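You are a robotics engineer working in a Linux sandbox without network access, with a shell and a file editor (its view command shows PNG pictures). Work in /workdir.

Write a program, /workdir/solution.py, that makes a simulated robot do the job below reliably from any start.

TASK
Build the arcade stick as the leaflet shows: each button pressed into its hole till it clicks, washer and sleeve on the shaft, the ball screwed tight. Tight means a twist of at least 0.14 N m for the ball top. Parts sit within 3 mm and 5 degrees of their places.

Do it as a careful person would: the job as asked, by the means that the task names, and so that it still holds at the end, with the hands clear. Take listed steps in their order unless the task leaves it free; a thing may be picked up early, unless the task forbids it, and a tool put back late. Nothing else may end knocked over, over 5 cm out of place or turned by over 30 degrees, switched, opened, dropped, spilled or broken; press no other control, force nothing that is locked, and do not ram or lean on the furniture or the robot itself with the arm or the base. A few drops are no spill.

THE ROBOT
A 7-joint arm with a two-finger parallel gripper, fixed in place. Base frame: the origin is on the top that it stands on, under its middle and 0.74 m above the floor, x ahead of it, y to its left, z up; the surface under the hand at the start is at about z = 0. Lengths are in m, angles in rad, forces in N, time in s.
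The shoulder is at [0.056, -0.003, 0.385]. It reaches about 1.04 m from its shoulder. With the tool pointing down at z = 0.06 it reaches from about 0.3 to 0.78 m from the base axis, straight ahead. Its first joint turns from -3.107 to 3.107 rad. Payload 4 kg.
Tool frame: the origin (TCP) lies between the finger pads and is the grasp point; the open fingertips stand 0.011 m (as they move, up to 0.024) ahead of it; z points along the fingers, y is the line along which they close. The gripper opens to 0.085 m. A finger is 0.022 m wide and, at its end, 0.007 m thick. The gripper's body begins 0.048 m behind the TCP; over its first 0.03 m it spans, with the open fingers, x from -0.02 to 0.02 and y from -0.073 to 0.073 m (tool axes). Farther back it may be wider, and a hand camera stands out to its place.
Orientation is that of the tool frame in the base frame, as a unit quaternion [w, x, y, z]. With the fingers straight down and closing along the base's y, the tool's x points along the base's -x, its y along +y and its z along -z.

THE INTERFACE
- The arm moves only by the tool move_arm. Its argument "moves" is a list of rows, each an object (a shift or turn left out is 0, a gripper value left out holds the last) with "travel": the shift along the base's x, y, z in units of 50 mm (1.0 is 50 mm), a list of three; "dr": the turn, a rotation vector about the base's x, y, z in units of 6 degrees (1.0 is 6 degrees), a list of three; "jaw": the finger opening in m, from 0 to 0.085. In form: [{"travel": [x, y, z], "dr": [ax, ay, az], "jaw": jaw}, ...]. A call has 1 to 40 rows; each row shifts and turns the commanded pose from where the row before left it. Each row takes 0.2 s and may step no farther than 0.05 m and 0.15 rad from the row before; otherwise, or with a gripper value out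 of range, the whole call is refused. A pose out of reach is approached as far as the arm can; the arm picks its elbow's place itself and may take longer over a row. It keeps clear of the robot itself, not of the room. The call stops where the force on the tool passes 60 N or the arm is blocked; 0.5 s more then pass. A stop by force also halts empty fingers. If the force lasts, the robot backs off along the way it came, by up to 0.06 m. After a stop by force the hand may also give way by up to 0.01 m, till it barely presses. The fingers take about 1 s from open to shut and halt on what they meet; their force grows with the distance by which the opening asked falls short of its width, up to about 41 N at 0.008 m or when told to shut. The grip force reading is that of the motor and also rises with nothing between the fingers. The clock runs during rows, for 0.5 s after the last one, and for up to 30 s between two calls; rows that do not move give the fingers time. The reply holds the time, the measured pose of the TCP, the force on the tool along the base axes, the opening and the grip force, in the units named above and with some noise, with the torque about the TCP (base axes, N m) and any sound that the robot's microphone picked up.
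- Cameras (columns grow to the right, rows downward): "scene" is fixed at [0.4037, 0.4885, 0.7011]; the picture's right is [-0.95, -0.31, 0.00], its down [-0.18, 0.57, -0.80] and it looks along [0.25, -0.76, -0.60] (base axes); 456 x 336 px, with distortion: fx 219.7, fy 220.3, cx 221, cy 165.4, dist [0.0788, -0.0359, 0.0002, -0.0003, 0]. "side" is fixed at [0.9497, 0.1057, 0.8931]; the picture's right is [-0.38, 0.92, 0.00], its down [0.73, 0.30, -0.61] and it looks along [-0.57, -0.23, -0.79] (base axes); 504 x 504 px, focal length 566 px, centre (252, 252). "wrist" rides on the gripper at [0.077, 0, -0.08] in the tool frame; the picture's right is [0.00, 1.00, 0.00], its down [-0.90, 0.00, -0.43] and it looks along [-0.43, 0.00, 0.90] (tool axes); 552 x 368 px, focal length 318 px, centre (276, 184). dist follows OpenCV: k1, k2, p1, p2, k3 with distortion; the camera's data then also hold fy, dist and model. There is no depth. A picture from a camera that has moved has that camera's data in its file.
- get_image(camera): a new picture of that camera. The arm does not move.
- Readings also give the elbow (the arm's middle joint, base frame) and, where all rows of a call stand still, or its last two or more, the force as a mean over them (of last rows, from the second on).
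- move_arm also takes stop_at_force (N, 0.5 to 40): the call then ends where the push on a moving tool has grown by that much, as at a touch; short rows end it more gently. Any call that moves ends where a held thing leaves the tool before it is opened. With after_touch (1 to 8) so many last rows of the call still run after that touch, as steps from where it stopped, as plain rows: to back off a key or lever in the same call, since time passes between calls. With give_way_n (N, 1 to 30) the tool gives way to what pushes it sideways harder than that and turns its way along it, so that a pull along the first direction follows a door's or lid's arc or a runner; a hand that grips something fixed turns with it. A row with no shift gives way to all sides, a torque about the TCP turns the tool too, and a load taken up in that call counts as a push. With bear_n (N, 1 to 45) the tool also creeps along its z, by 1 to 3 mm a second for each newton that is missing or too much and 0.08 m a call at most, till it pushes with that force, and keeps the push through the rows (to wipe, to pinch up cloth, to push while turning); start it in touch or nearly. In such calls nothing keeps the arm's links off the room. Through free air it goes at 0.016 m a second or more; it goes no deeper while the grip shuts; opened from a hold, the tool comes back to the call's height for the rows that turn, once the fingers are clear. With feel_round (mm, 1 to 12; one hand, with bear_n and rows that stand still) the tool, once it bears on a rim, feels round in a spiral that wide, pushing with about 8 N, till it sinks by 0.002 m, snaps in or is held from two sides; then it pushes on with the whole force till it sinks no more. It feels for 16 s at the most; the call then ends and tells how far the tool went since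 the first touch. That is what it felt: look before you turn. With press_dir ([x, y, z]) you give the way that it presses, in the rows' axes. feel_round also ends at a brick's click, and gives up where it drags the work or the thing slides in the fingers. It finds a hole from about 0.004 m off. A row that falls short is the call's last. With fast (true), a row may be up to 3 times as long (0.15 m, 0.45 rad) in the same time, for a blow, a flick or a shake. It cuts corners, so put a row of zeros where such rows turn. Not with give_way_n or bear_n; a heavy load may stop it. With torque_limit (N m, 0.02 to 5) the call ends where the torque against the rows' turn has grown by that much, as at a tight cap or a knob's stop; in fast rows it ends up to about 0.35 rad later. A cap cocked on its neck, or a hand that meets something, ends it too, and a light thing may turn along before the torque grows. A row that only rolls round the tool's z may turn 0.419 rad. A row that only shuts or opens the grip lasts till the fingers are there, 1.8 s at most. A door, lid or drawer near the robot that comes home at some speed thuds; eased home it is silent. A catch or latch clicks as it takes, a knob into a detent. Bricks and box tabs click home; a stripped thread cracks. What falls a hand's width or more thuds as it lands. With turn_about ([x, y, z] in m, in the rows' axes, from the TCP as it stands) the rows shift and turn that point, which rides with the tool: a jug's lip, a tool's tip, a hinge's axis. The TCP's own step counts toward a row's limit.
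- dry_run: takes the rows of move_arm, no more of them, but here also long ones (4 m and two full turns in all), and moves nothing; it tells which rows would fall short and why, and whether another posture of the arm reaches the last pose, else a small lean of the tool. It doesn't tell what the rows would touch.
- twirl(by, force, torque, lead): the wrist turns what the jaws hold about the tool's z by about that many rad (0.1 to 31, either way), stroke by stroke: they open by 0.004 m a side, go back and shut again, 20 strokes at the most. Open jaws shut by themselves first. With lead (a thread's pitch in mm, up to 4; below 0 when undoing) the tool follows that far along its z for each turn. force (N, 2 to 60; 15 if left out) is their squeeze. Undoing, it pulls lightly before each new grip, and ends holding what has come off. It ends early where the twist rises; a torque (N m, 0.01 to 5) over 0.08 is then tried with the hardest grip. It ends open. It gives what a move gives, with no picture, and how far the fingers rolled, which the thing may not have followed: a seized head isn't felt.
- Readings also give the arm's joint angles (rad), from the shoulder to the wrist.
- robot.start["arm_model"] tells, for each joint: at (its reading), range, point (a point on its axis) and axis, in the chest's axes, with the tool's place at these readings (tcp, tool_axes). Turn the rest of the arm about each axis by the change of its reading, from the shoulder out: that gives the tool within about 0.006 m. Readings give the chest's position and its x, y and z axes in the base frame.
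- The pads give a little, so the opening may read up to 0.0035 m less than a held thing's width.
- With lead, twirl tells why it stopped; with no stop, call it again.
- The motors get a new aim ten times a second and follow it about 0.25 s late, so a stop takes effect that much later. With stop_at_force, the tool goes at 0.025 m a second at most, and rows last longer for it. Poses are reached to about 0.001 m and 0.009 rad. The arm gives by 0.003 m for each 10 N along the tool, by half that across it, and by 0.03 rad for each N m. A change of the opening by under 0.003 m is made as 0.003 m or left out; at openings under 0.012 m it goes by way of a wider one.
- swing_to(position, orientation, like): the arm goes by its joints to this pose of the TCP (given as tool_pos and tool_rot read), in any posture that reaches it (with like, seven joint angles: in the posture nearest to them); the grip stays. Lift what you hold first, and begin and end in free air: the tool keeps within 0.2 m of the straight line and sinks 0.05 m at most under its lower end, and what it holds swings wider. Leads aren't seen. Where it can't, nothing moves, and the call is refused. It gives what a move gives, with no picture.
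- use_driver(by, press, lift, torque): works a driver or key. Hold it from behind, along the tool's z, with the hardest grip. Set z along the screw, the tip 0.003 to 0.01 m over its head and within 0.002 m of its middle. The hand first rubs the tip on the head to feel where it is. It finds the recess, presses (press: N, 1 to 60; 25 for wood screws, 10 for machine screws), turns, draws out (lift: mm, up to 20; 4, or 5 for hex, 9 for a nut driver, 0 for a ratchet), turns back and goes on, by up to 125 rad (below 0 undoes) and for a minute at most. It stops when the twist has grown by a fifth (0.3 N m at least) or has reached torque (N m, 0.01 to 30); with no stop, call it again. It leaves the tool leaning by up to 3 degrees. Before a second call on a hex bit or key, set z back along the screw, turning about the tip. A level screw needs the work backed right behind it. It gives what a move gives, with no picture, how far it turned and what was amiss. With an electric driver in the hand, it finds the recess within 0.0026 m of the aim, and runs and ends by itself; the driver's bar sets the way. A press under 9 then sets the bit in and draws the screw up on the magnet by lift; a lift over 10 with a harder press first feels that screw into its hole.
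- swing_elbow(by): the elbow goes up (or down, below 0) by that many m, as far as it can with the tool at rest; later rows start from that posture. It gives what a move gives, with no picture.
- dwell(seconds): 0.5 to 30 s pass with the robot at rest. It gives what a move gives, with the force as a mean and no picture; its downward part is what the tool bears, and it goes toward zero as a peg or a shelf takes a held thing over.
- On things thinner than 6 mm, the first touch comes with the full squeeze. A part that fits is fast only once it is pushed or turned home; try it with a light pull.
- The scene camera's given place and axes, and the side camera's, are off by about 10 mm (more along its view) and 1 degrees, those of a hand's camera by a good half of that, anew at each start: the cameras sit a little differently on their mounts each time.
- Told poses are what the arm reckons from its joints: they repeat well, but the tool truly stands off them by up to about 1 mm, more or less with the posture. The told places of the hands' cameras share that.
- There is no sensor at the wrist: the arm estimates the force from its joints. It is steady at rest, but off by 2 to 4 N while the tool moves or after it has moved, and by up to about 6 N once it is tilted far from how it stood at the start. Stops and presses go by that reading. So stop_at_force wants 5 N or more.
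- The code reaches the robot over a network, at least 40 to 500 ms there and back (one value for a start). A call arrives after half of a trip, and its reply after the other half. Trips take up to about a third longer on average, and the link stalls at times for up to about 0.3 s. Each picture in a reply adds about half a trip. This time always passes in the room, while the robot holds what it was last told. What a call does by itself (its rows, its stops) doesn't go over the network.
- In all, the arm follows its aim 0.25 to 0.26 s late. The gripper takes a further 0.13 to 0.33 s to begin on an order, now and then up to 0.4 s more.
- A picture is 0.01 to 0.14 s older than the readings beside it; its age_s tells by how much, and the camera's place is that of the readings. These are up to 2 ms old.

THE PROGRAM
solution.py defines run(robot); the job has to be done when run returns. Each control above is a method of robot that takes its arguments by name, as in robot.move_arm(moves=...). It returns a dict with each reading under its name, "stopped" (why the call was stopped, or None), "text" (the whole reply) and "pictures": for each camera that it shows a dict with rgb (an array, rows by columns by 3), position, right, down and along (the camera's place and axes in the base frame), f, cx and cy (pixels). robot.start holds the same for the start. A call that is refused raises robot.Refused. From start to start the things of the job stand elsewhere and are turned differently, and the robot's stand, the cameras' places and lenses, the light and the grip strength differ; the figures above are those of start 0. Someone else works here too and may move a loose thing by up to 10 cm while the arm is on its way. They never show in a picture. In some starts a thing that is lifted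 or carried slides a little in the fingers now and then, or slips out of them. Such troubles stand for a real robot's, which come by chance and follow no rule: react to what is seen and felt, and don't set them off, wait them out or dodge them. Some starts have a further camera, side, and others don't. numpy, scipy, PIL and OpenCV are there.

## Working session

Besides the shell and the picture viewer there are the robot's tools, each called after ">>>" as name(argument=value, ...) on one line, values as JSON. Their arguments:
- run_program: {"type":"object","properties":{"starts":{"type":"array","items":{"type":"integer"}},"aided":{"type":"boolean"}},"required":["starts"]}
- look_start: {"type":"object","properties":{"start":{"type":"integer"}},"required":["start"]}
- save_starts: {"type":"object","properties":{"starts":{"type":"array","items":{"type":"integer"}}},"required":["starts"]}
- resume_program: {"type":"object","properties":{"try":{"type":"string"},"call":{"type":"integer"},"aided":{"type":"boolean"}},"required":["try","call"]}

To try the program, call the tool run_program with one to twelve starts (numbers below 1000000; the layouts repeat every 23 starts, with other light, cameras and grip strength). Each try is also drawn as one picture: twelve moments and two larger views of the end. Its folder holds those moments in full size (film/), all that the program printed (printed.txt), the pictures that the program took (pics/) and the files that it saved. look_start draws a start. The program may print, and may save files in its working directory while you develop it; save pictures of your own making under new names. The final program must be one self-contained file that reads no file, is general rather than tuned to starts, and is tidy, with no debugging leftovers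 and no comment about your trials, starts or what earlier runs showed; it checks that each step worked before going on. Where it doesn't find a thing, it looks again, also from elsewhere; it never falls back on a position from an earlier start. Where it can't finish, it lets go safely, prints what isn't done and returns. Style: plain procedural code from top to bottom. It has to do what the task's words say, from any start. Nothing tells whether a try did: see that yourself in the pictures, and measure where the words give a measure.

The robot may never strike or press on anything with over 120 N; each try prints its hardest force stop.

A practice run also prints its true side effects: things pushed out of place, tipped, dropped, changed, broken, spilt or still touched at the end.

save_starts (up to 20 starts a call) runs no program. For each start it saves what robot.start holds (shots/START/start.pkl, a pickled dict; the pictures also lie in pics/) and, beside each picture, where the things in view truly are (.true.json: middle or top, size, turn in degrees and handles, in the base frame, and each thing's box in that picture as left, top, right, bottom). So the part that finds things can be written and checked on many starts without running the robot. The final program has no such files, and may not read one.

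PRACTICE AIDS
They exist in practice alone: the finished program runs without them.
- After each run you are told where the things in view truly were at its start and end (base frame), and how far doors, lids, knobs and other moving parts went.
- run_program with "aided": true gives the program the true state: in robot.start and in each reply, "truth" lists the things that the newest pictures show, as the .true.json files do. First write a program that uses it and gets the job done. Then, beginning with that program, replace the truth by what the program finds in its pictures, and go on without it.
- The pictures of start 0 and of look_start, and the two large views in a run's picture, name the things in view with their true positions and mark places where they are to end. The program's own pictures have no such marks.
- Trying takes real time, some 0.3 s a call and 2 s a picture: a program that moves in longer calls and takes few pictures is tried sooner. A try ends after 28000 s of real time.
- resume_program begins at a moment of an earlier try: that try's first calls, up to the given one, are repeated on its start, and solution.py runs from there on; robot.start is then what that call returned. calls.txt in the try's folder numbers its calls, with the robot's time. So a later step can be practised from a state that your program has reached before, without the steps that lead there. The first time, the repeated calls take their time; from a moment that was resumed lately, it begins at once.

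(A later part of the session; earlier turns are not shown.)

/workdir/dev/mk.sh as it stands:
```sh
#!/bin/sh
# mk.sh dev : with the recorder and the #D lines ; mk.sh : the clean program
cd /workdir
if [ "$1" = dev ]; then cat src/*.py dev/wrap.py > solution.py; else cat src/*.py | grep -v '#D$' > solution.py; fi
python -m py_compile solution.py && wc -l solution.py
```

```bash
cd /workdir && cat src/60_space.py src/70_search.py
```

```text
# ---------------------------------------------------------------- free space

def carve(job, view):
    """Marks as free all space through which the view shows the table or a known thing."""
    table = view.table.copy()
    ring = heading(np.arange(12) * np.pi / 6)
    for part in job.parts:
        rim = part.centre + ring * (0.042 if part.kind == "washer" else RADIUS[part.kind] + 0.004)
        fill_hull(table, project(view, np.vstack([rim * [1, 1, 0], rim + UP * 0.014])), 1)
    with_case = table.copy()
    corners = (CASE_HALF + 0.005) * np.array([[1, 1], [1, -1], [-1, 1], [-1, -1]])
    fill_hull(with_case, project(view, np.vstack([on_case(job.case, corners, z) for z in (0, PANEL_Z)])), 1)
    masks = [cv2.erode(cv2.dilate(mask, square(3)), square(5)) & view.clear
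             for mask in (table, with_case)]
    lens = np.array([[view.f, 0, view.centre[0]], [0, view.f, view.centre[1]], [0, 0, 1]])
    for layer, z in zip(job.free, LEVELS[LEVELS < view.eye[2] - 0.03]):
        cells = np.array([[0, MAP_STEP, 0], [MAP_STEP, 0, 0], job.cells[0, 0] + UP * z - view.eye]).T
        seen = cv2.warpPerspective(masks[int(z > PANEL_Z)], lens @ view.axes.T @ cells, layer.shape,
                                   flags=cv2.INTER_NEAREST | cv2.WARP_INVERSE_MAP)
        layer |= seen & (job.cells @ view.axes[:, 2] > (view.eye - UP * z) @ view.axes[:, 2])
    job.room = None


def case_cells(job, margin):
    local = (job.cells[..., :2] - job.case[:2]) @ turn(UP * job.case[2])[:2, :2]
    return np.uint8((np.abs(local) < CASE_HALF + margin).all(-1))


def room(job):
    """For each layer and cell, the level distance to whatever unknown thing may stand on the table."""
    if job.room is None:
        job.free[0] |= case_cells(job, 0.012)
        standing, layers = 1 - job.free[0], []
        for free in job.free:
            standing = cv2.dilate(standing, square(3)) & (1 - free)
            outside, inside = (np.minimum(cv2.distanceTransform(mask, cv2.DIST_L2, 5), 200)
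                               for mask in (1 - standing, standing))
            layers.append((outside - inside) * MAP_STEP)
        job.room = np.stack(layers, -1)
    return job.room


def gap(level, above):
    """The distance to an upright solid from how far a point is beside it and above it."""
    return np.hypot(np.maximum(level, 0), np.maximum(above, 0)) + np.minimum(np.maximum(level, above), 0)


def unknown_gaps(job, points):
    index = np.int32(np.round((points[..., :2] - job.cells[0, 0, :2]) / MAP_STEP)).clip(0, len(job.cells) - 1)
    level = room(job)[index[..., 0], index[..., 1]]
    return gap(level, np.float32(points[..., 2:] - LEVELS - 0.005)).min(-1)


def solids(job, skip):
    """The known things as rows of x, y, yaw, two half sizes, a rounding radius and the top."""
    rows = [[*job.case[:3], *CASE_HALF, 0, PANEL_Z],
            [*on_case(job.case, SHAFT)[:2], 0, 0, 0, 0.0045, SHAFT_TOP_Z]] + STAND
    for kind, _, *place in STEPS[:job.done]:
        for radius, _, top in SHAPES[kind][2::2]:
            rows.append([*on_case(job.case, place)[:2], 0, 0, 0, radius, SEAT_Z[kind] + top + 0.001])
    for part in job.parts:
        if part is not skip:
            radius = RADIUS[part.kind] + 0.007 * (1 - abs(part.axis[2]))
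            rows.append([*part.centre[:2], 0, 0, 0, radius, top_of(part)])
    if job.rest is not None:
        rows.append([*job.rest, 0.03, 0.024, 0, 0.003])
        for side in (-0.01, 0.01):
            rows.append([*on_case(job.rest, [side, 0])[:2], job.rest[2], 0.002, 0.024, 0, WASHER_REST_Z])
    return np.array(rows)


def top_of(part):
    if part.kind == "ball":
        return part.centre[2] + RADIUS["ball"]
    return part.centre[2] + max((z - MIDDLE[part.kind]) * part.axis[2] + radius * np.hypot(*part.axis[:2])
                                for radius, *ends in SHAPES[part.kind] for z in ends)


def known_gaps(job, points, radii, skip=None):
    """For each set of balls, its distance to the table and to each known thing."""
    gaps = [points[..., 2] - radii]
    for x, y, yaw, half_x, half_y, radius, top in solids(job, skip):
        local = np.abs((points[..., :2] - [x, y]) @ turn(UP * yaw)[:2, :2]) - [half_x, half_y]
        gaps.append(gap(gap(local[..., 0], local[..., 1]) - radius, points[..., 2] - top) - radii)
    return np.stack([one.min(-1) for one in gaps], -1)


def finger_points(positions, frames, openings):
    """Points on the fingers at each of several tool poses."""
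    points = []
    for opening in openings:
        profile = finger_profile(opening)[::-1]
        for back in (0, 0.004, 0.01, 0.018, 0.028, 0.038, 0.048):
            z, inner, outer, half = (np.interp(fingertip(opening) - back, profile[:, 0], c) for c in profile.T)
            points += [[x, side * y, z] for x in np.linspace(-half, half, 3 if back else 7)
                       for y in (inner, outer) for side in (-1, 1)]
    return positions[:, None] + np.array(points) @ frames.transpose(0, 2, 1)


def arm_balls(positions, frames, postures):
    """Centres and radii of balls that cover the hand and the forearm at each of several poses."""
    hand = positions[:, None] + HAND_BALLS[:, :3] @ frames.transpose(0, 2, 1)
    tilt = postures[:, 1:2]
    elbows = SHOULDER + UPPER_ARM * (np.sin(tilt) * heading(postures[:, 0]) + np.cos(tilt) * UP)
    forearm = np.linspace(positions - HAND * frames[:, :, 2], elbows, 7, axis=1)
    return np.hstack([hand, forearm]), np.append(HAND_BALLS[:, 3], [0.06] * 7)


def path_is_clear(job, start, end):
    """Whether the arm, and what it holds, keeps as clear between two postures as at them."""
    if job.free is None or start is None:
        return False
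    postures = np.linspace(start, end, 25)
    positions, frames = (np.array(rows) for rows in zip(*map(pose_at, postures)))
    centres, radii = arm_balls(positions, frames, postures)
    opening = job.reading["gripper_width"]
    tips = finger_points(positions, frames, [opening])
    centres, radii = np.hstack([centres, tips]), np.append(radii, np.zeros(tips.shape[1]))
    if job.held:
        centres = np.hstack([centres, (positions + frames @ job.held.centre)[:, None]])
        radii = np.append(radii, 0.024)
    gaps = np.column_stack([known_gaps(job, centres, radii), (unknown_gaps(job, centres) - radii).min(1)])
    return (gaps.min(0) >= np.clip(gaps[[0, -1]].min(0) - 0.003, 0.012, 0.03)).all()


def rank_poses(job, options, openings, skip=None):
    """Sorts (position, axes, cost) options, the reachable and roomy ones first."""
    options = [(*option, posture(*option[:2])) for option in options]
    options = [option for option in options if option[3] is not None]
    if not options:
        return []
    positions, frames, costs, postures = (np.array(rows) for rows in zip(*options))
    tips = finger_points(positions, frames, openings)
    centres, radii = arm_balls(positions, frames, postures)
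    finger_gaps, arm_gaps = known_gaps(job, tips, 0.0, skip), known_gaps(job, centres, radii, skip)
    doubts = np.column_stack([unknown_gaps(job, tips[:, ::3]).min(1) + 0.008,
                              (unknown_gaps(job, centres) - radii).min(1)])
    possible = (finger_gaps.min(1) > 0.0002) & (arm_gaps.min(1) > 0.002) & (doubts.min(1) > -0.004)
    costs = (costs + 2 * np.exp(-finger_gaps.clip(0) / 0.003).sum(1)
             + 2 * np.exp(-arm_gaps.clip(0) / 0.01).sum(1)
             + (3 * np.exp(-doubts.clip(0) / 0.012) - 200 * doubts.clip(None, 0)).sum(1)
             + 0.04 * postures[:, 6] ** 2 + 2 * (0.5 - postures[:, 3]).clip(0)
             + 0.3 * np.abs(postures[:, 4]) + 2 * (postures[:, 5] - 1.75).clip(0))
    for position, axes in job.failed:
        costs += 1.5 * (flat_distance(positions, position) < 0.03) * (np.abs(frames - axes).max((1, 2)) < 0.45)
    return [SimpleNamespace(position=positions[i], axes=frames[i], width=openings[0], doubt=doubts[i].min())
            for i in np.argsort(costs) if possible[i]]


# ---------------------------------------------------------------- looking round

def overlook(job, target, roam=0.28):
    """A view of a place on the table from high up and within roam of the case, or None."""
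    middle = on_case(job.case, [0, 0], 0)
    away = np.append(target[:2], 0) - middle
    eye = middle + unit(away) * min(np.linalg.norm(away), roam) + UP * 0.5
    way = bearing(eye)
    for lean in np.arange(-0.1, 1.0, 0.05):
        axes = tool_axes(way, lean)
        position = raised(eye - axes @ CAMERA_AT, axes, CRUISE_Z)
        ahead = (middle + away - position - axes @ CAMERA_AT) @ heading(way)
        if lean - CAMERA_TILT + 0.1 > np.arctan2(ahead, 0.5):
            break
    return look(job) if travel(job, position, axes) else None


def views_round(job, radius, count):
    """Views of places on a circle round the case."""
    middle = on_case(job.case, [0, 0], 0)
    ways = heading(bearing(middle) + np.arange(count) * 2 * np.pi / count)
    views = [overlook(job, middle + radius * way) for way in ways]
    return [view for view in views if view is not None]


def sweep_for_case(job):
    """Looks over the table in a fan of directions until the case shows."""
    first = bearing(job.aim if job.case is None else job.case)
    for lean in (0.55, 0.15, 0.9):
        for offset in (0, 0.7, -0.7, 1.4, -1.4, 2.1):
            way = first - np.copysign(1, first) * offset
            axes = tool_axes(way, lean)
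            position = raised(SHOULDER * [1, 1, 0] + 0.36 * heading(way), axes, 0.4)
            case = find_case(job, look(job)) if abs(way) < 1.9 and travel(job, position, axes) else None
            if case is not None:
                job.case = case
                return True
    return False


def get_bearings(job):
    """Finds the case, calibrates the camera on its panel, and takes stock of the table."""
    for _ in range(4):
        if job.case is None and not sweep_for_case(job):
            return False
        above = on_case(job.case, [0, 0], 0.22)
        views = []
        for roll in (-1.9, 0, 1.9):
            axes = tool_axes(bearing(above) + roll)
            above = raised(above, axes, 0)
            if swing(job, posture(above, axes)) if views else travel(job, above, axes):
                views.append(look(job))
        views += views_round(job, 0.3, 7)
        sightings = [(view, find_case(job, view)) for view in views]
        sightings = [sighting for sighting in sightings if sighting[1] is not None]
        if len(sightings) >= 3 and calibrate(job, sightings):
            for view in views:
                mount_camera(view, job.mount)
            white_balance(job, views)
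            for view in views:
                read_colours(job, view)
            take_stock(job, views)
            return True
        job.case = sightings[-1][1] if sightings else None
    return False


def take_stock(job, views):
    """Lists the loose parts and maps the free space anew."""
    job.parts = spot_parts(job, views)
    job.cells = ground_grid(job.case, MAP_HALF, MAP_STEP)
    job.free = np.zeros((len(LEVELS),) + job.cells.shape[:2], np.uint8)
    for view in views:
        carve(job, view)


def search(job, radius):
    """Looks the whole table over again, beginning where the hand is."""
    rise_to(job, 0.15)
    set_jaw(job, 0.085)
    views = [look(job), overlook(job, job.case)]
    if (views[1] is not None and track_case(job, views[1])) or sweep_for_case(job):
        take_stock(job, [view for view in views if view is not None] + views_round(job, radius, 7))
    job.stale, job.tried = False, []


def take_note(job, view):
    """Brings the case, the list of parts and the map up to date with one more view."""
    track_case(job, view)
    fresh = spot_parts(job, [view])
    kept = []
    for part in job.parts:
        pixels = project(view, part.centre + 0.7 * RADIUS[part.kind] * heading(np.arange(8) * np.pi / 4))
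        ground = view.tint["white"] if floor_under(job, part.centre) else view.table
        bare = sample(ground, pixels) * (1 - sample(view.tint[part.colour], pixels)) * in_view(view, pixels)
        again = [new for new in fresh
                 if new.colour == part.colour and flat_distance(new.centre, part.centre) < 0.025]
        if again and flat_distance(again[0].centre, part.centre) > 0.005 and again[0].score > 0.6:
            kept.append(again[0])
        elif again or bare.mean() < 0.7:
            kept.append(part)
    job.parts = kept + [new for new in fresh if new.score > 0.55
                        and all(flat_distance(new.centre, part.centre) > 0.025 for part in kept)]
    carve(job, view)
```

```bash
cd /workdir && cat src/80_handle.py
```

```text
# ---------------------------------------------------------------- the part in the hand

def skew(axis):
    """How far the hand must lean to set upright a part that has this axis in the tool frame."""
    return np.arctan2(axis[0], -axis[2])


def held_axis(part, axes):
    """A part's axis in the tool frame once the pads have squared it up.

    The washer and the sleeve are alike either way up.
    """
    axis = part.axis @ axes
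    if part.kind != "ball":
        axis = unit(axis * ([1, 0, 1] if abs(axis[1]) < 0.7 else [0, 1, 0]))
    return -axis if part.kind in BORE and axis[2] > 0 else axis


def is_handy(kind, axis):
    """Whether a part with this axis in the tool frame can be fitted without a new grip."""
    return abs(axis[1]) < 0.05 and abs(skew(axis)) <= EASY_SKEW[kind]


def parking_lean(kind, axis):
    """The hand's lean for putting a part down: upright if it can be, else on its side."""
    if abs(axis[1]) > 0.7:
        return 0.0
    lean = np.clip(skew(axis), *LOW_LEANS)
    if abs(skew(axis) - lean) <= RIGHTS_ITSELF[kind]:
        return lean
    return np.clip(skew(axis) - np.copysign(1.45, skew(axis)), *LOW_LEANS)


def still_held(job):
    """Whether the fingers still have the part between them."""
    if job.held and abs(job.reading["gripper_width"] - job.held.width) > 0.004:
        print("LOST", job.held.kind, job.reading["gripper_width"])  #D
        if job.held.kind == "ball":
            job.ball_axis, job.ball_sure = UP, False
        job.held, job.stale, job.fallen = None, True, job.held.colour
    return job.held is not None


def held_part(job):
    """The part in the hand, in the base frame."""
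    position, axes = tool_pose(job)
    return new_part(job.held.kind, job.held.colour, position + axes @ job.held.centre, axes @ job.held.axis)


def check_hold(job, view):
    """Measures how the part sits in the fingers and hides it from the rest of the view.

    False if it has slid since it was last measured.
    """
    position, axes = tool_pose(job)
    expected = held_part(job)
    steady = fit_part([view], expected, axes.T[:2] * [[0.0015], [0.001]])
    free = fit_part([view], steady, axes.T * [[0.004], [0.0005], [0.004]],
                    [0.15 * np.cross(axes[:, 1], expected.axis)])
    print("hold", (job.held.centre * 1000).round(1), *[(((p.centre - position) @ axes * 1000).round(1).tolist(), round(float(skew(p.axis @ axes)), 2), round(float(p.score), 2)) for p in (steady, free)])  #D
    shifted = steady.score > 0.6 and abs((steady.centre - expected.centre) @ axes[:, 0]) > 0.003
    apart = np.linalg.norm(free.centre - expected.centre) > 0.006 or free.axis @ expected.axis < np.cos(0.14)
    slid = shifted or (apart and free.score > max(0.7, steady.score + 0.12))
    part = free if slid else steady if steady.score > 0.6 else expected
    job.held.centre = (part.centre - position) @ axes
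    if part.kind != "ball":
        job.held.axis = part.axis @ axes
    cover(view.clear, view, part, 1.1)
    return not slid


# ---------------------------------------------------------------- picking up and putting down

def first_reachable(job, poses, height):
    """Travels to height over the first of these poses that the arm can get down to."""
    for pose in poses[:12]:
        holding = job.held is not None
        if travel(job, raised(pose.position, pose.axes, pose.position[2] + height), pose.axes):
            return pose
        if holding and not still_held(job):
            break
    return None


def grasps(job, part, crosswise=False):
    """The tool poses from which a part can be gripped, the best first.

    One that lies where its sides can't be reached is taken crosswise, to be moved into the open.
    """
    kind, upright = part.kind, abs(part.axis[2]) > 0.98
    width, middle = 2 * RADIUS[kind], part.centre
    yaws = np.arctan2(part.axis[1], part.axis[0]) + np.array([0, np.pi])
    if upright or (crosswise and kind == "ball"):
        yaws = bearing(middle) + np.arange(36) * np.pi / 18
    elif crosswise:
        width, yaws = HEIGHT[kind], yaws + np.pi / 2
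        middle = middle + (width / 2 - MIDDLE[kind]) * part.axis
    headroom = max(middle[2] - floor_under(job, middle) - 0.001, 0)
    options = []
    for lean in np.arange(-8, 12) / 10:
        slope = abs(np.sin(lean))
        from_corner = min(0.011 - 0.005 * slope, (headroom + 0.0005) / max(slope, 1e-3))
        dip = GRIP_DEPTH[kind] * np.cos(lean) + from_corner * slope
        grip = np.array([np.sign(lean) * (from_corner - 0.011), 0, fingertip(width) - GRIP_DEPTH[kind]])
        grip[2] += max(dip - headroom, 0) / np.cos(lean)
        for yaw in yaws:
            axes = tool_axes(yaw, lean)
            axis = held_axis(part, axes)
            parked = tool_axes(0.0, parking_lean(kind, axis)) @ axis
            options.append((middle - axes @ grip, axes, 0.6 * lean ** 2 + 1.5 * np.arccos(-axis[2].clip(-1, 1))
                            + (not is_handy(kind, axis)) + 2 * (parked[2] < 0.9)))
    poses = rank_poses(job, options, [width, width + 0.012], part)
    return poses if poses or upright or crosswise else grasps(job, part, True)


def safe_grasps(job, part):
    """Grasps that keep to space seen to be free, with more looks from above if there are none."""
    outward = unit((part.centre - on_case(job.case, [0, 0])) * [1, 1, 0])
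    for angle, offset in ((0, 0.0), (0, 0.1), (1.8, 0.12), (-1.8, 0.12)):
        poses = grasps(job, part)
        if poses and poses[0].doubt > 0.008:
            return poses
        view = overlook(job, part.centre + offset * turn(UP * angle) @ outward, 0.36)
        if view is not None:
            carve(job, view)
            shown = [other for other in spot_parts(job, [view]) if other.colour == part.colour]
            if (offset == 0 and in_view(view, project(view, part.centre + 0.02 * heading(np.arange(6.0)))).all()
                    and not any(flat_distance(other.centre, part.centre) < 0.02 for other in shown)):
                return []
    return grasps(job, part)


def replace_part(job, old, new):
    job.parts = [part for part in job.parts if part is not old] + ([new] if new else [])


def look_closely(job, part):
    """Looks at a part from where the hand is; gives it as it now lies, or None if it isn't there."""
    view = look(job)
    take_note(job, view)
    near = [other for other in job.parts
            if other.colour == part.colour and flat_distance(other.centre, part.centre) < 0.025]
    if not near:
        return None
    listed = min(near, key=lambda other: flat_distance(other.centre, part.centre))
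    seen = examine(job, view, listed)
    print("seen", seen.colour, seen.kind, seen.centre.round(4), seen.axis.round(2), round(seen.score, 2))  #D
    replace_part(job, listed, seen if seen.score > 0.62 else None)
    if seen.score <= 0.62:
        return None
    if seen.kind == "washer" and 0.01 < seen.centre[2] < 0.02:
        rest = find_rest([view], seen)
        job.rest = job.rest if rest is None else rest
    if seen.kind == "ball" and not is_at_its_place(job, seen):
        on_flat = seen.centre
        seen.centre = at_height(view, project(view, on_flat), on_flat[2] + RADIUS["ball"] - MIDDLE["ball"])
        bore = find_bore(view, seen)
        if bore is not None:
            job.ball_axis, job.ball_sure = -bore, True
        seen.axis = job.ball_axis
        if seen.axis[2] > 0.92:
            seen.centre, seen.axis = on_flat, UP
    return seen


def is_at_its_place(job, part):
    """Whether this is the part of the step at hand and sits in or on its place, if not yet home."""
    seat = seated(job, job.done)
    return ((part.kind, part.colour) == (seat.kind, seat.colour) and part.axis[2] > 0.98
            and flat_distance(part.centre, seat.centre) < 0.003 and abs(part.centre[2] - seat.centre[2]) < 0.008)


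def look_round_ball(job, ball):
    """Looks at the ball from all sides until its hole shows; gives it as it was last seen."""
    for yaw in bearing(ball.centre) + np.array([-2.3, -0.8, 0.8, 2.3]):
        if ball is None or job.ball_sure:
            break
        frames = [(tool_axes(yaw + off, lean), lean + abs(off)) for off in (-0.3, 0, 0.3) for lean in (-0.6, -0.3, 0)]
        options = [(ball.centre - 0.07 * axes[:, 2], axes, cost) for axes, cost in frames]
        if first_reachable(job, rank_poses(job, options, [0.085], ball), 0.01):
            ball = look_closely(job, ball)
    return ball


def approach(job, part, kind):
    """Brings the open hand to 4 cm over a grasp, looking twice on the way.

    Gives the part as last seen and the grasp, or None if the part has moved or isn't to be had.
    """
    set_jaw(job, 0.085)
    poses, circled = safe_grasps(job, part), False
    for _ in range(4):
        pose = first_reachable(job, poses, 0.085)
        if pose is None:
            replace_part(job, part, None)
            return None
        print("grasp", np.round(job.reading["joint angles"], 2), "lean", round(skew(UP @ pose.axes), 2), "doubt", round(pose.doubt, 3), pose.width)  #D
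        part = look_closely(job, part)
        if part and part.kind == kind == "ball" and not circled and not is_at_its_place(job, part):
            part, circled = look_round_ball(job, part), True
        if part is None or part.kind != kind or is_at_its_place(job, part):
            return None
        poses = grasps(job, part)
        same = [pose for pose in poses[:8] if np.abs(pose.axes - job.aim_axes).max() < 0.1
                and flat_distance(pose.position, job.aim) < 0.03]
        if same:
            if not slide(job, same[0].position + UP * 0.04, same[0].axes, pace=0.005, stop_at_force=12):
                return None
            seen = look_closely(job, part)
            if (seen is None or seen.kind != kind or seen.axis @ part.axis < (-1 if kind in BORE else 0.9)
                    or np.linalg.norm(seen.centre - part.centre) > 0.006):
                return None
            same[0].position += seen.centre - part.centre
            return seen, same[0]
    return None


def pick_up(job, part, kind):
    """Grips and lifts a listed part if it proves to be of this kind."""
    plan = approach(job, part, kind)
    if plan is None:
        return
    part, grasp = plan
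    goal = job.aim + grasp.position - tool_pose(job)[0]
    slide(job, goal + UP * 0.035, jaw=grasp.width + 0.012, rest=3)
    lower(job, job.aim[2] - goal[2], 9)
    if job.aim[2] < goal[2] + 0.003:
        set_jaw(job, 0)
        position, axes = tool_pose(job)
        job.held = new_part(kind, part.colour, (part.centre - position) @ axes, held_axis(part, axes))
        job.held.centre[1], job.held.width = (part.centre - grasp.position) @ axes[:, 1], grasp.width
        if still_held(job):
            replace_part(job, part, None)
        else:
            set_jaw(job, grasp.width + 0.012)
    slide(job, goal + UP * 0.05, pace=0.015)
    if not still_held(job):
        job.failed.append((goal, job.aim_axes))


def placings(job, spots, lean):
    """Tool poses at this lean that put the held part's centre on one of these (place, cost) spots."""
    options = []
    for yaw in bearing(spots[0][0]) + np.arange(36) * np.pi / 18:
        axes = tool_axes(yaw, lean)
        options += [(place - axes @ job.held.centre, axes, cost) for place, cost in spots]
    return rank_poses(job, options, [job.held.width, job.held.width + 0.006])


def let_go(job):
    if job.held:
        set_jaw(job, job.held.width + 0.006)
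        job.held = None
        slide(job, job.aim + UP * 0.04, pace=0.015)


def free_spots(job):
    """Roomy places on the table beside the case, within easy reach."""
    points = job.cells[::6, ::6].reshape(-1, 1, 3)
    off_reach = np.abs(flat_distance(points[:, 0], SHOULDER) - 0.5)
    near = (flat_distance(points[:, 0], job.case) < 0.32) & (off_reach < 0.18)
    points, known = points[near], known_gaps(job, points[near], 0.0)
    gaps = np.minimum(known[:, 1:].min(1), unknown_gaps(job, points)[:, 0])
    costs = 30 * (0.08 - gaps).clip(0) + 5 * known[:, 1] + 5 * off_reach[near] + flat_distance(points[:, 0], job.aim)
    spots = []
    for i in np.argsort(costs):
        if len(spots) < 8 and gaps[i] > 0.03 and all(flat_distance(points[i, 0], s[0]) > 0.05 for s in spots):
            spots.append((points[i, 0], costs[i]))
    return spots


def set_down(job):
    """Puts the held part on the table, as upright as can be; False if it has to stay in the hand."""
    kind, lean = job.held.kind, parking_lean(job.held.kind, job.held.axis)
    axes = tool_axes(0.0, lean)
    tips = finger_points(-(axes @ job.held.centre)[None], axes[None], [job.held.width])
    under = top_of(new_part(kind, job.held.colour, np.zeros(3), -axes @ job.held.axis))
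    height = max(under, -tips[..., 2].min())
    spots = [(place + UP * (height + 0.003), cost) for place, cost in free_spots(job)]
    if not spots or first_reachable(job, placings(job, spots, lean), 0.04) is None or not still_held(job):
        return not still_held(job)
    print("park", kind, "lean", round(lean, 2), (axes @ job.held.axis).round(2), job.aim.round(3))  #D
    check_hold(job, look(job))
    if lower(job, held_part(job).centre[2] - height - 0.006, 9):
        lower(job, 0.011, 6, pace=0.001)
    if still_held(job):
        job.parts.append(held_part(job))
        job.parts[-1].score, job.tried = 1.5, []
        if kind == "ball":
            job.ball_axis = job.parts[-1].axis
        let_go(job)
    return True


def likeliest(job, kind, colour):
    """The listed part most worth a try for one of this kind and colour, or None."""
    def merit(part):
        tries = sum(flat_distance(part.centre, place) < 0.02 for place in job.tried)
        return part.score + 0.5 - 0.3 * tries if part.kind == kind else 1.2 - 0.6 * part.score - tries

    return max((part for part in job.parts if part.colour == colour and merit(part) > 0.4), key=merit, default=None)
```

```bash
cd /workdir && cat src/90_build.py; cat dev/wrap.py
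```

```text
# ---------------------------------------------------------------- building

def foot_of(part):
    return part.centre - MIDDLE[part.kind] * part.axis


def line_up(job, place, entry_z, depths):
    """Brings the held part's foot just over a place on the case.

    Gives the height to which the foot can be taken from there, or None.
    """
    for attempt in range(4):
        if not still_held(job):
            return None
        middle = MIDDLE[job.held.kind]
        spots = [(on_case(job.case, place, entry_z - depth + middle), 200 * (depths[0] - depth)) for depth in depths]
        poses = placings(job, spots, skew(job.held.axis))
        pose = first_reachable(job, poses, 0.12 - entry_z + depths[0] + 0.06 * attempt)
        if pose is None or not still_held(job):
            print("NOTE no placing", len(poses))  #D
            return None
        end_z = (pose.position + pose.axes @ job.held.centre)[2] - middle
        for gap_left in (0.01, 0.003):
            view = look(job)
            if not check_hold(job, view):
                print("NOTE slid")  #D
                return None
            if not track_case(job, view) or flat_distance(on_case(job.case, place), spots[0][0]) > 0.01:
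                print("case lost or moved", job.case.round(4))  #D
                break
            shift = on_case(job.case, place, entry_z + gap_left) - foot_of(held_part(job))
            print("case", job.case.round(4), "shift", (shift * 1000).round(1))  #D
            if not slide(job, job.aim + shift, pace=0.005, stop_at_force=12) or not still_held(job):
                break
        else:
            return end_z
    job.stale = True
    return None


def push_in(job, entry_z, end_z):
    """Takes the held part's foot down past entry_z to end_z; False if it won't go.

    Where it catches, a button is tried a little to each side; the other parts feel their way on.
    """
    over, sides = job.aim, unit(job.aim_axes.T[:2] * [1, 1, 0])
    on_shaft = entry_z > PANEL_Z
    for nudge in NUDGES[:3] if on_shaft else NUDGES:
        if nudge.any() and on_shaft:
            job.reading = job.robot.move_arm(moves=[{}] * 3, bear_n=8, feel_round=5, press_dir=[0, 0, -1])
            job.aim, job.aim_axes = tool_pose(job)
        elif nudge.any():
            slide(job, over + nudge @ sides, pace=0.003)
        lower(job, foot_of(held_part(job))[2] - end_z, 7, pace=0.0012)
        if not still_held(job):
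            return False
        z = foot_of(held_part(job))[2]
        print("pushed to", round(z, 4), "of", round(end_z, 4), job.reading["contact_force"])  #D
        if z < end_z + min(0.5 * (entry_z - end_z), 0.006 if on_shaft else 0.002):
            return True
        print("NOTE caught", job.held.kind, round(z, 4))  #D
    if job.held.kind == "ball":  # its hole may not be underneath: look for it, else turn it over
        job.held.axis, job.ball_sure = job.held.axis * (1 if job.ball_sure else -1), False
    return False


def bring_to_place(job, entry_z, depths):
    """Gets the step's part into its place on the case, where it may still be in the hand.

    A part that lies badly in the fingers or won't go in is put down and gripped afresh.
    """
    kind, colour, *place = STEPS[job.done]
    radii = [0.3, 0.45, 0.18, 0.6]
    job.tried = []
    for _ in range(50):
        if still_held(job):
            if is_handy(kind, job.held.axis):
                end_z = line_up(job, place, entry_z, depths)
                if end_z is not None and push_in(job, entry_z, end_z):
                    return True
                rise_to(job, 0.15)
            if still_held(job) and not set_down(job):
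                return False
        elif job.stale:
            search(job, 0.3)
        elif any(is_at_its_place(job, part) for part in job.parts):
            job.parts = [part for part in job.parts if not is_at_its_place(job, part)]
            return True
        elif likeliest(job, kind, colour):
            part = likeliest(job, kind, colour)
            job.tried.append(part.centre)
            pick_up(job, part, kind)
        elif radii:
            search(job, radii.pop(0))
        else:
            break
    return False


def level_hand(job):
    """The tool's axes with the lean taken out."""
    return tool_axes(np.arctan2(job.aim_axes[1, 0], job.aim_axes[0, 0]))


def press_on(job, force):
    """Presses on the step's part with shut fingers; gives how far it stands above its seat."""
    kind, _, *place = STEPS[job.done]
    home = on_case(job.case, place, SEAT_Z[kind] + HEIGHT[kind] + fingertip(0))
    slide(job, np.append(home[:2], max(home[2] + 0.025, job.aim[2])), level_hand(job))
    set_jaw(job, 0)
    if lower(job, job.aim[2] - home[2] - 0.012, 8):
        lower(job, 0.014 + force / 2400, force, pace=0.001)
    return tool_pose(job)[0][2] - home[2]


def fit_button(job):
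    """Sets a button into its hole and presses it till it clicks."""
    if not bring_to_place(job, PANEL_Z, (0.012, 0.009, 0.006)):
        return None
    let_go(job)
    for force in (22, 36):
        proud = press_on(job, force)
        clicked = "snap" in job.reading["text"] or "click" in job.reading["text"]
        print("pressed", job.done, round(proud, 4), clicked)  #D
        slide(job, job.aim + UP * 0.03, pace=0.015)
        if abs(proud) < 0.0025 and (clicked or force > 30):
            return True
    return False


def slip_on_shaft(job):
    """Takes the washer or the sleeve down the shaft, lets it go and looks whether it is home."""
    kind = STEPS[job.done][0]
    drops = np.array([0, 0.004, 0.008, 0.012]) + 0.006 * (kind == "washer")
    if not bring_to_place(job, SHAFT_TOP_Z, SHAFT_TOP_Z - SEAT_Z[kind] - drops):
        return None
    let_go(job)
    rise_to(job, 0.135)
    set_jaw(job, 0.085)
    view = look(job)
    track_case(job, view)
    seen = fit_part([view], seated(job, job.done), 0.001 * LEVEL)
    print("on shaft", kind, round(seen.score, 2), ((seen.centre - seated(job, job.done).centre) * 1000).round(1))  #D
    return seen.score > 0.55 and is_at_its_place(job, seen)


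def screw_on_ball(job):
    """Sets the ball on the stud and turns it until it is tight."""
    if not bring_to_place(job, SHAFT_TOP_Z, (0.005,)):
        return None
    lowest = seated(job, job.done).centre + UP * (fingertip(2 * RADIUS["ball"]) - GRIP_DEPTH["ball"])
    if not job.held:
        slide(job, lowest + UP * 0.06, level_hand(job), jaw=0.05)
        lower(job, 0.056, 9)
    job.held, height = None, job.aim[2]
    for _ in range(10):
        job.reading = job.robot.twirl(by=2 * np.pi, force=20, torque=BALL_TORQUE, lead=1.0)
        stop = job.reading["stopped"]
        job.aim, job.aim_axes = tool_pose(job)
        print("twirl", stop, job.aim.round(4))  #D
        if stop:
            break
        height = max(height - 0.001, lowest[2])
        if abs(job.aim[2] - height) > 0.001:
            slide(job, np.append(job.aim[:2], height))
    set_jaw(job, 0.06)
    rise_to(job, 0.17)
    proud = press_on(job, 6)
    print("ball proud", round(proud, 4))  #D
    rise_to(job, 0.17)
    return "torque asked for" in (stop or "") and abs(proud) < 0.0025


def build(job):
    """Takes the leaflet's steps in their order, each up to four times, as far as they succeed."""
    failures = 0
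    while job.done < len(STEPS) and failures < 4:
        kind, colour, _, _ = STEPS[job.done]
        print("STEP", job.done, kind, colour, job.reading["time"])  #D
        if kind in BORE:
            outcome = slip_on_shaft(job)
        elif kind == "ball":
            outcome = screw_on_ball(job)
        else:
            outcome = fit_button(job)
        if outcome is None:
            break
        if outcome:
            job.done, job.fallen, failures = job.done + 1, None, 0
        else:
            print("NOTE step failed")  #D
            job.stale, job.fallen, failures = True, colour, failures + 1


def withdraw(job):
    """Puts down whatever is still in the hand and takes the hand clear."""
    if still_held(job) and not set_down(job):
        lower(job, job.aim[2], 6)
        let_go(job)
    rise_to(job, 0.25)


def run(robot):
    job = SimpleNamespace(
        robot=robot, reading=robot.start, done=0, case=None, parts=[], rest=None, held=None,
        mount=np.zeros(6), offsets=[], gain=np.ones(3), free=None, room=None,
        stale=False, fallen=None, tried=[], failed=[], ball_axis=UP, ball_sure=True)
    job.aim, job.aim_axes = tool_pose(job)
    try:
        if get_bearings(job):
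            build(job)
    except robot.Refused as refusal:
        print(f"The robot refused a move: {refusal}")
    withdraw(job)
    left = [f"{colour} {kind.replace('small', 'button')}" for kind, colour, _, _ in STEPS[job.done:]]
    print("Not done: " + ", ".join(left) if left else "The arcade stick is built.")


_run = run
def run(robot):
    import pickle, sys, io, traceback
    log = []; lines = []
    def slim(r):
        r = dict(r); r['pictures'] = {c: {k: (cv2.imencode('.png', v)[1] if k == 'rgb' else v) for k, v in p.items()} for c, p in r.get('pictures', {}).items() if c == 'wrist'}
        return r
    last = {}
    class Rec:
        Refused = robot.Refused
        start = {k: v for k, v in robot.start.items() if k != 'truth'}
        def __getattr__(self, name):
            def call(**kw):
                who = '<'.join(f.name for f in traceback.extract_stack()[-2:-6:-1])
                try:
                    r = getattr(robot, name)(**kw)
                except robot.Refused as e:
                    log.append((name, kw, {'refused': str(e)}, who)); raise
                log.append((name, kw, slim(r), who))
                return {k: v for k, v in r.items() if k != 'truth'}
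            return call
    log.append(('start', {}, slim(robot.start), ''))
    real = print
    def say(*a): log.append(('print', {}, {'said': ' '.join(map(str, a))}, '')); lines.append(' '.join(map(str, a)))
    globals()['print'] = say
    try:
        _run(Rec())
    finally:
        pickle.dump(log, open('log.pkl', 'wb'))
        real('\n'.join(lines[-1:]))
```

```bash
cd /workdir && dev/mk.sh dev && cat dev/s.py dev/p.py dev/ed.py && ls runs | tail -20 && df -h /workdir | tail -1
```

```text
1565 solution.py
# summary of runs: outcome, disturbances by truth
import sys,pickle,glob,numpy as np
from scipy.spatial.transform import Rotation as Ro
np.set_printoptions(precision=1,suppress=True,linewidth=200)
for d in sorted(glob.glob(f'/workdir/runs/{sys.argv[1]}*'),key=lambda d:int(d.split('start')[1].split('_')[0])):
    log=pickle.load(open(d+'/log.pkl','rb')); P=[l[2]['said'] for l in log if l[0]=='print']
    print('==',d.split('/')[-1],'calls',len(log)-len(P),'pics',sum(l[0]=='get_image' for l in log),'feel',sum('feel_round' in l[1] for l in log),'grasps',sum(p.startswith('grasp') for p in P),'refused',sum('refused' in l[2] for l in log),'reach',sum('out of reach' in l[2].get('text','') for l in log),P[-1][:40] if P else '')
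    ref=None
    for i,(n,kw,r,who) in enumerate(log):
        if n=='print' and r['said'].startswith(('LOST','case lost','NOTE')): print('  ',i,r['said'])
        if 'heard' in r.get('text','') and 'snap' not in r['text']: print('  ',i,[l for l in r['text'].split('\n') if 'heard' in l],who)
        if 'tool_pos' in r and r.get('truth'):
            pos=np.array(r['tool_pos']); q=r['tool_rot']; R=Ro.from_quat(list(q[1:])+[q[0]]).as_matrix(); w=r['gripper_width']
            t=min([t for t in r['truth'] if 'size' in t and t['size'][0]<.05] or r['truth'],key=lambda t:np.linalg.norm(t['centre']-pos-R[:,2]*.02)); loc=(t['centre']-pos)@R*1000
            if who.startswith('set_jaw<pick_up') and kw['moves'][0]['jaw']==0: ref=loc; ax=R[2]; t0=t['tilt']; dt0=0; T0=r['time']; continue
            if 'let_go' in who or n=='twirl' or w<0.005:
                if ref is not None and w<0.005: print('   out',i,'after %.1fs'%(r['time']-T0),pos*100)
                ref=None
            if ref is not None and np.linalg.norm(loc)<60:
                dt=t['tilt']-np.degrees(np.arccos(min(R[2]@ax,1))) if t0<3 else 0
                if np.linalg.norm(loc-ref)>3 or abs(dt-dt0)>3: print('   slid',i,who[:22],t['name'][:14],'after %.1fs'%(r['time']-T0),loc-ref,'tilt %.0f'%dt); ref=loc; dt0=dt
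import sys,pickle
for run in sys.argv[1].split(','):
    log=pickle.load(open(f'/workdir/runs/{run}/log.pkl','rb'))
    a,b=(int(sys.argv[2]),int(sys.argv[3])) if len(sys.argv)>3 else (0,10**9)
    for i,(n,kw,r,who) in enumerate(log):
        if not a<=i<=b: continue
        if n=='print': print(i,r['said'])
        elif 'refused' in r: print(i,n,'REFUSED',r['refused'][:100],who)
        else:
            ex=[l for l in r.get('text','').split('\n') if l.split(':')[0] not in('time','tool_pos','tool_rot','contact_force','torque','gripper_width','grasp_force','joint angles','elbow','chest position','chest axes',"joints allow a turn about the tool's z of") and 'mean' not in l and 'stops so far' not in l] if n not in('get_image','start') else []
            if len(sys.argv)>4 or ex: print(i,n,who.split('<')[:3],r.get('tool_pos'),r.get('contact_force'),r.get('gripper_width'),[e[:110] for e in ex])
def sub(f,*pairs):
    f='/workdir/src/'+f+'.py'; s=open(f).read()
    for a,b in zip(pairs[::2],pairs[1::2]):
        assert a in s,(f,a); s=s.replace(a,b)
    open(f,'w').write(s)
def redef(f,text):
    """replace (or append) top-level functions by name"""
    import re
    f='/workdir/src/'+f+'.py'; s=open(f).read()
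    for chunk in re.split(r'\n\n\n(?=def )',text.strip('\n')):
        name=re.match(r'def (\w+)',chunk).group(1)
        m=re.search(r'^def '+name+r'\(.*?(?=\n\n\n|\n*\Z)',s,re.S|re.M)
        s=s[:m.start()]+chunk+s[m.end():] if m else s.rstrip('\n')+'\n\n\n'+chunk+'\n'
    open(f,'w').write(s)
013_start0
013_start12
013_start2
013_start3
013_start4
013_start6
014_start14
014_start4
014_start5
014_start7
015_start10
015_start11
015_start13
015_start15
015_start16
015_start17
015_start8
015_start9
016_start1
016_start13
/dev/vda        252G  4.0G   78G   5% /
```

```bash
cd /workdir && cat dev/tools.py dev/off.py dev/exp.py
```

```text
import sys,json,time,glob,pickle,os
sys.path.insert(0,'/workdir')
exec(''.join(open(f).read() for f in sorted(glob.glob('/workdir/src/*.py'))))
np.set_printoptions(precision=4,suppress=True,linewidth=160)
def loadlog(run):
    log=pickle.load(open(f'/workdir/runs/{run}/log.pkl','rb'))
    for _,_,r,_ in log:
        for p in r.get('pictures',{}).values(): p['rgb']=cv2.imdecode(p['rgb'],1)
    return log
def offs(log):
    E=[]
    for _,_,r,_ in log:
        if 'tool_pos' in r: rd=r
        if 'wrist' in r.get('pictures',{}):
            pos,R=tool_pose(SimpleNamespace(reading=rd)); E.append(r['pictures']['wrist']['position']-pos-R@CAMERA_AT)
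    return E
def views(log,mount=np.zeros(6)):
    out=[]
    for i,(n,kw,r,who) in enumerate(log):
        if 'tool_pos' in r: reading=r
        if n=='get_image':
            job=SimpleNamespace(robot=SimpleNamespace(get_image=lambda camera:r),mount=mount,done=0,fallen=None,ball_axis=UP,ball_sure=True,failed=[],reading=reading,gain=np.ones(3),offsets=offs(log))
            v=look(job); v.i=i; v.job=job; v.truth=r.get('truth'); v.raw=r['pictures']['wrist']['rgb']; v.who=who; out.append(v)
    return out
def tile(ims,cols,name='a',k=1):
    ims=[np.uint8(np.clip(i,0,255)) for i in ims]
    ims=[cv2.resize(i if i.ndim==3 else np.dstack([i]*3),None,fx=k,fy=k,interpolation=cv2.INTER_AREA if k<1 else cv2.INTER_CUBIC) for i in ims]
    while len(ims)%cols: ims.append(ims[0]*0)
    cv2.imwrite(f'/workdir/view/{name}.png',np.vstack([np.hstack(ims[i:i+cols]) for i in range(0,len(ims),cols)])[:,:,::-1])
M0=np.array([-.0041,.0028,-.004,.0017,-.0041,.002])
def oldview(path,width=0.085,mount=M0):
    r=pickle.load(open('/workdir/runs/'+path+'.pkl','rb')); p=r['pictures']['wrist']
    C=np.array([p['right'],p['down'],p['along']]).T
    T=np.array([[0,1,0],[-.903,0,-.43],[-.43,0,.903]]).T
    R=Rotation.from_matrix(C@T.T); x,y,z,w=R.as_quat()
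    reading=dict(tool_pos=np.array(p['position'])-R.apply(CAMERA_AT),tool_rot=[w,x,y,z],gripper_width=width)
    job=SimpleNamespace(robot=SimpleNamespace(get_image=lambda camera:r),mount=mount,done=0,fallen=None,ball_axis=UP,ball_sure=True,failed=[],reading=reading,gain=np.ones(3),held=None)
    v=look(job); v.job=job; v.truth=r.get('truth'); v.raw=p['rgb']; return v
MOUNTS={'009_start1':[.0012,-.0021,.0050,.0007,.0002,.0047],'009_start4':[-.0063,.0045,.0071,-.0059,-.0030,-.0023],'009_start14':[-.0028,.0023,.0138,-.0038,-.0038,-.0004],'009_start20':[.0032,-.0001,-.0010,-.0060,-.0105,.0041]}
def true_parts(truth):
    out=[]
    for t in truth or []:
        n=t['name']
        kc={'dust washer':('washer','black'),'shaft sleeve':('sleeve','red'),'ball top':('ball','red'),'small arcade button':('small','white')}.get(n) or (('button',n.split()[0]) if n.endswith('arcade button') else None)
        if kc:
            p=new_part(*kc,np.array([*t['centre'][:2],t['foot_top_z'][0]+MIDDLE[kc[0]]])); p.t=t; out.append(p)
    return out
def true_case(truth):
    for t in truth or []:
        if t['name']=='arcade stick case': return np.array([*t['centre'][:2],np.radians(t['yaw']),PANEL_Z])
def crop(v,part,size=200,span=0.06,draw=True):
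    c=project(v,part.centre); k=size/(span*v.f/np.linalg.norm(part.centre-v.eye))
    M=np.array([[k,0,size/2-k*c[0]],[0,k,size/2-k*c[1]]]); im=cv2.warpAffine(v.raw,M,(size,size),flags=cv2.INTER_CUBIC)
    im=np.uint8(255*(im/255)**0.75)
    if draw:
        P,N,o,i=outline(part.kind,part.centre[None],part.axis[None],v.eye); px=project(v,P[0])*k+M[:,2]
        for p,a,b in zip(px,o[0],i[0]):
            if a>0 or b>0: cv2.circle(im,tuple(np.int32(p*8)),6,(0,255,255) if a>0 else (255,0,255),-1,cv2.LINE_AA,3)
    cv2.putText(im,'%s %.2f'%(part.kind,part.score),(2,12),0,0.45,(255,255,255),1,cv2.LINE_AA)
    return im
def mapimage(job,truth=None):
    R=room(job); H=((R<0)*(LEVELS+0.01)).max(-1)
    im=cv2.applyColorMap(np.uint8(H/0.3*255),cv2.COLORMAP_TURBO)[:,:,::-1].copy(); im[H==0]=255
    px=lambda p:tuple(np.int32((np.array(p[:2])-job.cells[0,0,:2])[::-1]/MAP_STEP).tolist())
    for p in job.parts: cv2.circle(im,px(p.centre),int(RADIUS[p.kind]/MAP_STEP),(0,160,0),1)
    cv2.polylines(im,[np.array([px(c) for c in on_case(job.case,CASE_HALF*np.array([[1,1],[1,-1],[-1,-1],[-1,1]]))])],True,(0,0,0))
    for t in truth or []:
        if 'size' in t and not true_parts([t]) and t['name']!='arcade stick case':
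            cv2.polylines(im,[np.array([px(c) for c in on_case(np.array([*t['centre'][:2],np.radians(t['yaw'])]),np.array(t['size'][:2])/2*np.array([[1,1],[1,-1],[-1,-1],[-1,1]]))])],True,(255,0,255))
    cv2.circle(im,px(SHOULDER),8,(0,0,0),-1)
    return im
def alltruth(V):
    T={}
    for v in V:
        for t in v.truth or []: T[(t['name'],round(t['centre'][0],2),round(t['centre'][1],2))]=t
    return list(T.values())
def report(parts,TP):
    s=''; used=set()
    for p in TP:
        c=[q for q in parts if flat_distance(q.centre,p.centre)<0.015]
        if not c: s+=' MISS(%s %s)'%(p.colour,p.kind); continue
        q=c[0]; used.add(id(q)); s+=' %s%s:%d'%(p.colour[0]+p.kind[:2],'' if (q.kind,q.colour)==(p.kind,p.colour) else '=AS='+q.colour+q.kind,q.score*100)
        if flat_distance(q.centre,p.centre)>0.004: s+='(%dmm)'%(flat_distance(q.centre,p.centre)*1000)
    return s+'  FALSE '+' '.join('%s:%d'%(q.colour[0]+q.kind[:2],q.score*100) for q in parts if id(q) not in used)
def runviews(run):
    log=loadlog(run); c=f'/workdir/dev/cal_{run}.pkl'
    if not os.path.exists(c):
        n=[i for i,l in enumerate(log) if l[0]=='print'][0]
        V=[v for v in views(log[:n]) if 'sweep' not in v.who][-10:]; job=V[0].job
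        S=[(v,find_case(job,v)) for v in V]; S=[s for s in S if s[1] is not None]; assert calibrate(job,S)
        for v in V: mount_camera(v,job.mount)
        white_balance(job,V); pickle.dump((job.mount,job.gain),open(c,'wb'))
    mount,gain=pickle.load(open(c,'rb'))
    O=offs(log)
    def get(i):
        j=i
        while 'tool_pos' not in log[j][2]: j-=1
        r=log[i][2]; job=SimpleNamespace(robot=SimpleNamespace(get_image=lambda camera:r),mount=mount,done=0,fallen=None,ball_axis=UP,ball_sure=True,failed=[],reading=log[j][2],gain=gain,parts=[],rest=None,held=None,offsets=list(O),lost=set())
        v=look(job); v.i=i; v.job=job; v.truth=r.get('truth'); v.raw=r['pictures']['wrist']['rgb']; v.who=log[i][3]
        j=i
        while j>0 and true_case(log[j][2].get('truth')) is None: j-=1
        job.case=true_case(log[j][2].get('truth')); return v
    return log,get
class Halt(Exception): pass
def replay(run,upto):
    """job state of a logged run (with that run's own code) just before log entry upto"""
    log=loadlog(run); src=open(f'/workdir/runs/{run}/solution.py').read(); src=src[:src.index('_run = run')]
    G={'print':lambda *a:None}; exec(src,G); st={'i':0}
    class Ref(Exception): pass
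    class R:
        Refused=Ref; start=log[0][2]
        def __getattr__(s,name):
            def call(**kw):
                st['i']+=1
                while log[st['i']][0]=='print': st['i']+=1
                if st['i']>=upto: raise Halt
                n,k,r,w=log[st['i']]; assert n==name,(st,n,name)
                if 'refused' in r: raise Ref(r['refused'])
                return r
            return call
    try: G['run'](R())
    except Halt:
        tb=sys.exc_info()[2]
        while 'job' not in tb.tb_frame.f_locals: tb=tb.tb_next
        return tb.tb_frame.f_locals['job']
def lineviews(sel=None):
    for v in pickle.load(open('/workdir/dev/line.pkl','rb')):
        if sel is None or sel(v):
            v.rgb=cv2.GaussianBlur(np.float32(v.raw),(0,0),0.7); read_colours(v.job,v); yield v
# true offset of the held part from its place at push_in, in tool axes; and the error split into hold / case
import sys,re
from tools import *
np.set_printoptions(precision=1,suppress=True)
for d in sorted(glob.glob(f'/workdir/runs/{sys.argv[1]}*')):
    log=pickle.load(open(d+'/log.pkl','rb')); print(d.split('/')[-1])
    tc=None; last=None
    for i,(n,kw,r,who) in enumerate(log):
        if true_case(r.get('truth')) is not None: tc=true_case(r['truth'])
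        if n=='print' and r['said'].startswith('case ['): est=np.array([float(x) for x in re.findall(r'-?\d+\.?\d*(?:e[-+]\d+)?',r['said'].split('shift')[0])])
        if who.startswith('slide<lower<push_in') and last is not None and 'line_up' in last[3]:
            q=last[2]; pos=np.array(q['tool_pos']); w,x,y,z=q['tool_rot']; R=Rotation.from_quat([x,y,z,w]).as_matrix()
            P=true_parts(q['truth']); 
            if not P: continue
            p=min(P,key=lambda p:np.linalg.norm(p.t['centre']-pos))
            pl=np.vstack([HOLE_XY,SHAFT]); H=on_case(tc,pl); k=flat_distance(H,p.centre).argmin()
            yaw=np.arctan2(R[1,0],R[0,0]); Q=turn(UP*yaw)[:2,:2]
            off=(p.centre-H[k])[:2]@Q*1000; ce=(on_case(est,pl[k])-H[k])[:2]@Q*1000
            caught=log[i+2][2].get('said','').startswith('NOTE caught')
            print('  ',i,p.colour,p.kind,k,'lean %.1f'%skew(UP@R),'off',off,'case err',ce,'rest',off-ce,'tilt %.1f'%p.t['tilt'],'CAUGHT' if caught else '')
        if 'tool_pos' in r: last=(n,kw,r,who)


def run(robot):
    job = SimpleNamespace(robot=robot, reading=robot.start, mount=np.zeros(6), gain=np.ones(3), case=None,
                          filled=set(), parts=[], rest=None, free=None, room=None, held=None, stale=False,
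                          failed=[], offsets=[])
    job.aim, job.aim_axes = tool_pose(job)
    get_bearings(job)
    for kind,col,z,v in [("ball","red",.08,0),("ball","red",.13,.5),("ball","red",.13,.9),("ball","red",.13,.3),("sleeve","red",.13,.5),("sleeve","red",.13,.9),("washer","black",.13,.5),("washer","black",.13,.5)]:
        print("STEP",kind)
        if not fetch(job,kind,col): print("NOTE no fetch"); continue
        rise_to(job,z)
        d=unit((free_spots(job)[0][0]-job.aim)*[1,1,0])*v
        rows=[{"travel":d.tolist()} for _ in range(3)]; rows[0]["jaw"]=0.07
        job.reading=robot.move_arm(moves=rows); job.aim,job.aim_axes=tool_pose(job); job.held=None
        print("NOTE dropped",kind,job.aim,d)
        search(job)
        for p in job.parts:
            if p.kind==kind=="ball":
                for r in (-2,0,2):
                    travel(job,p.centre+UP*.08,tool_axes(bearing(p.centre)+r)); look(job)
```

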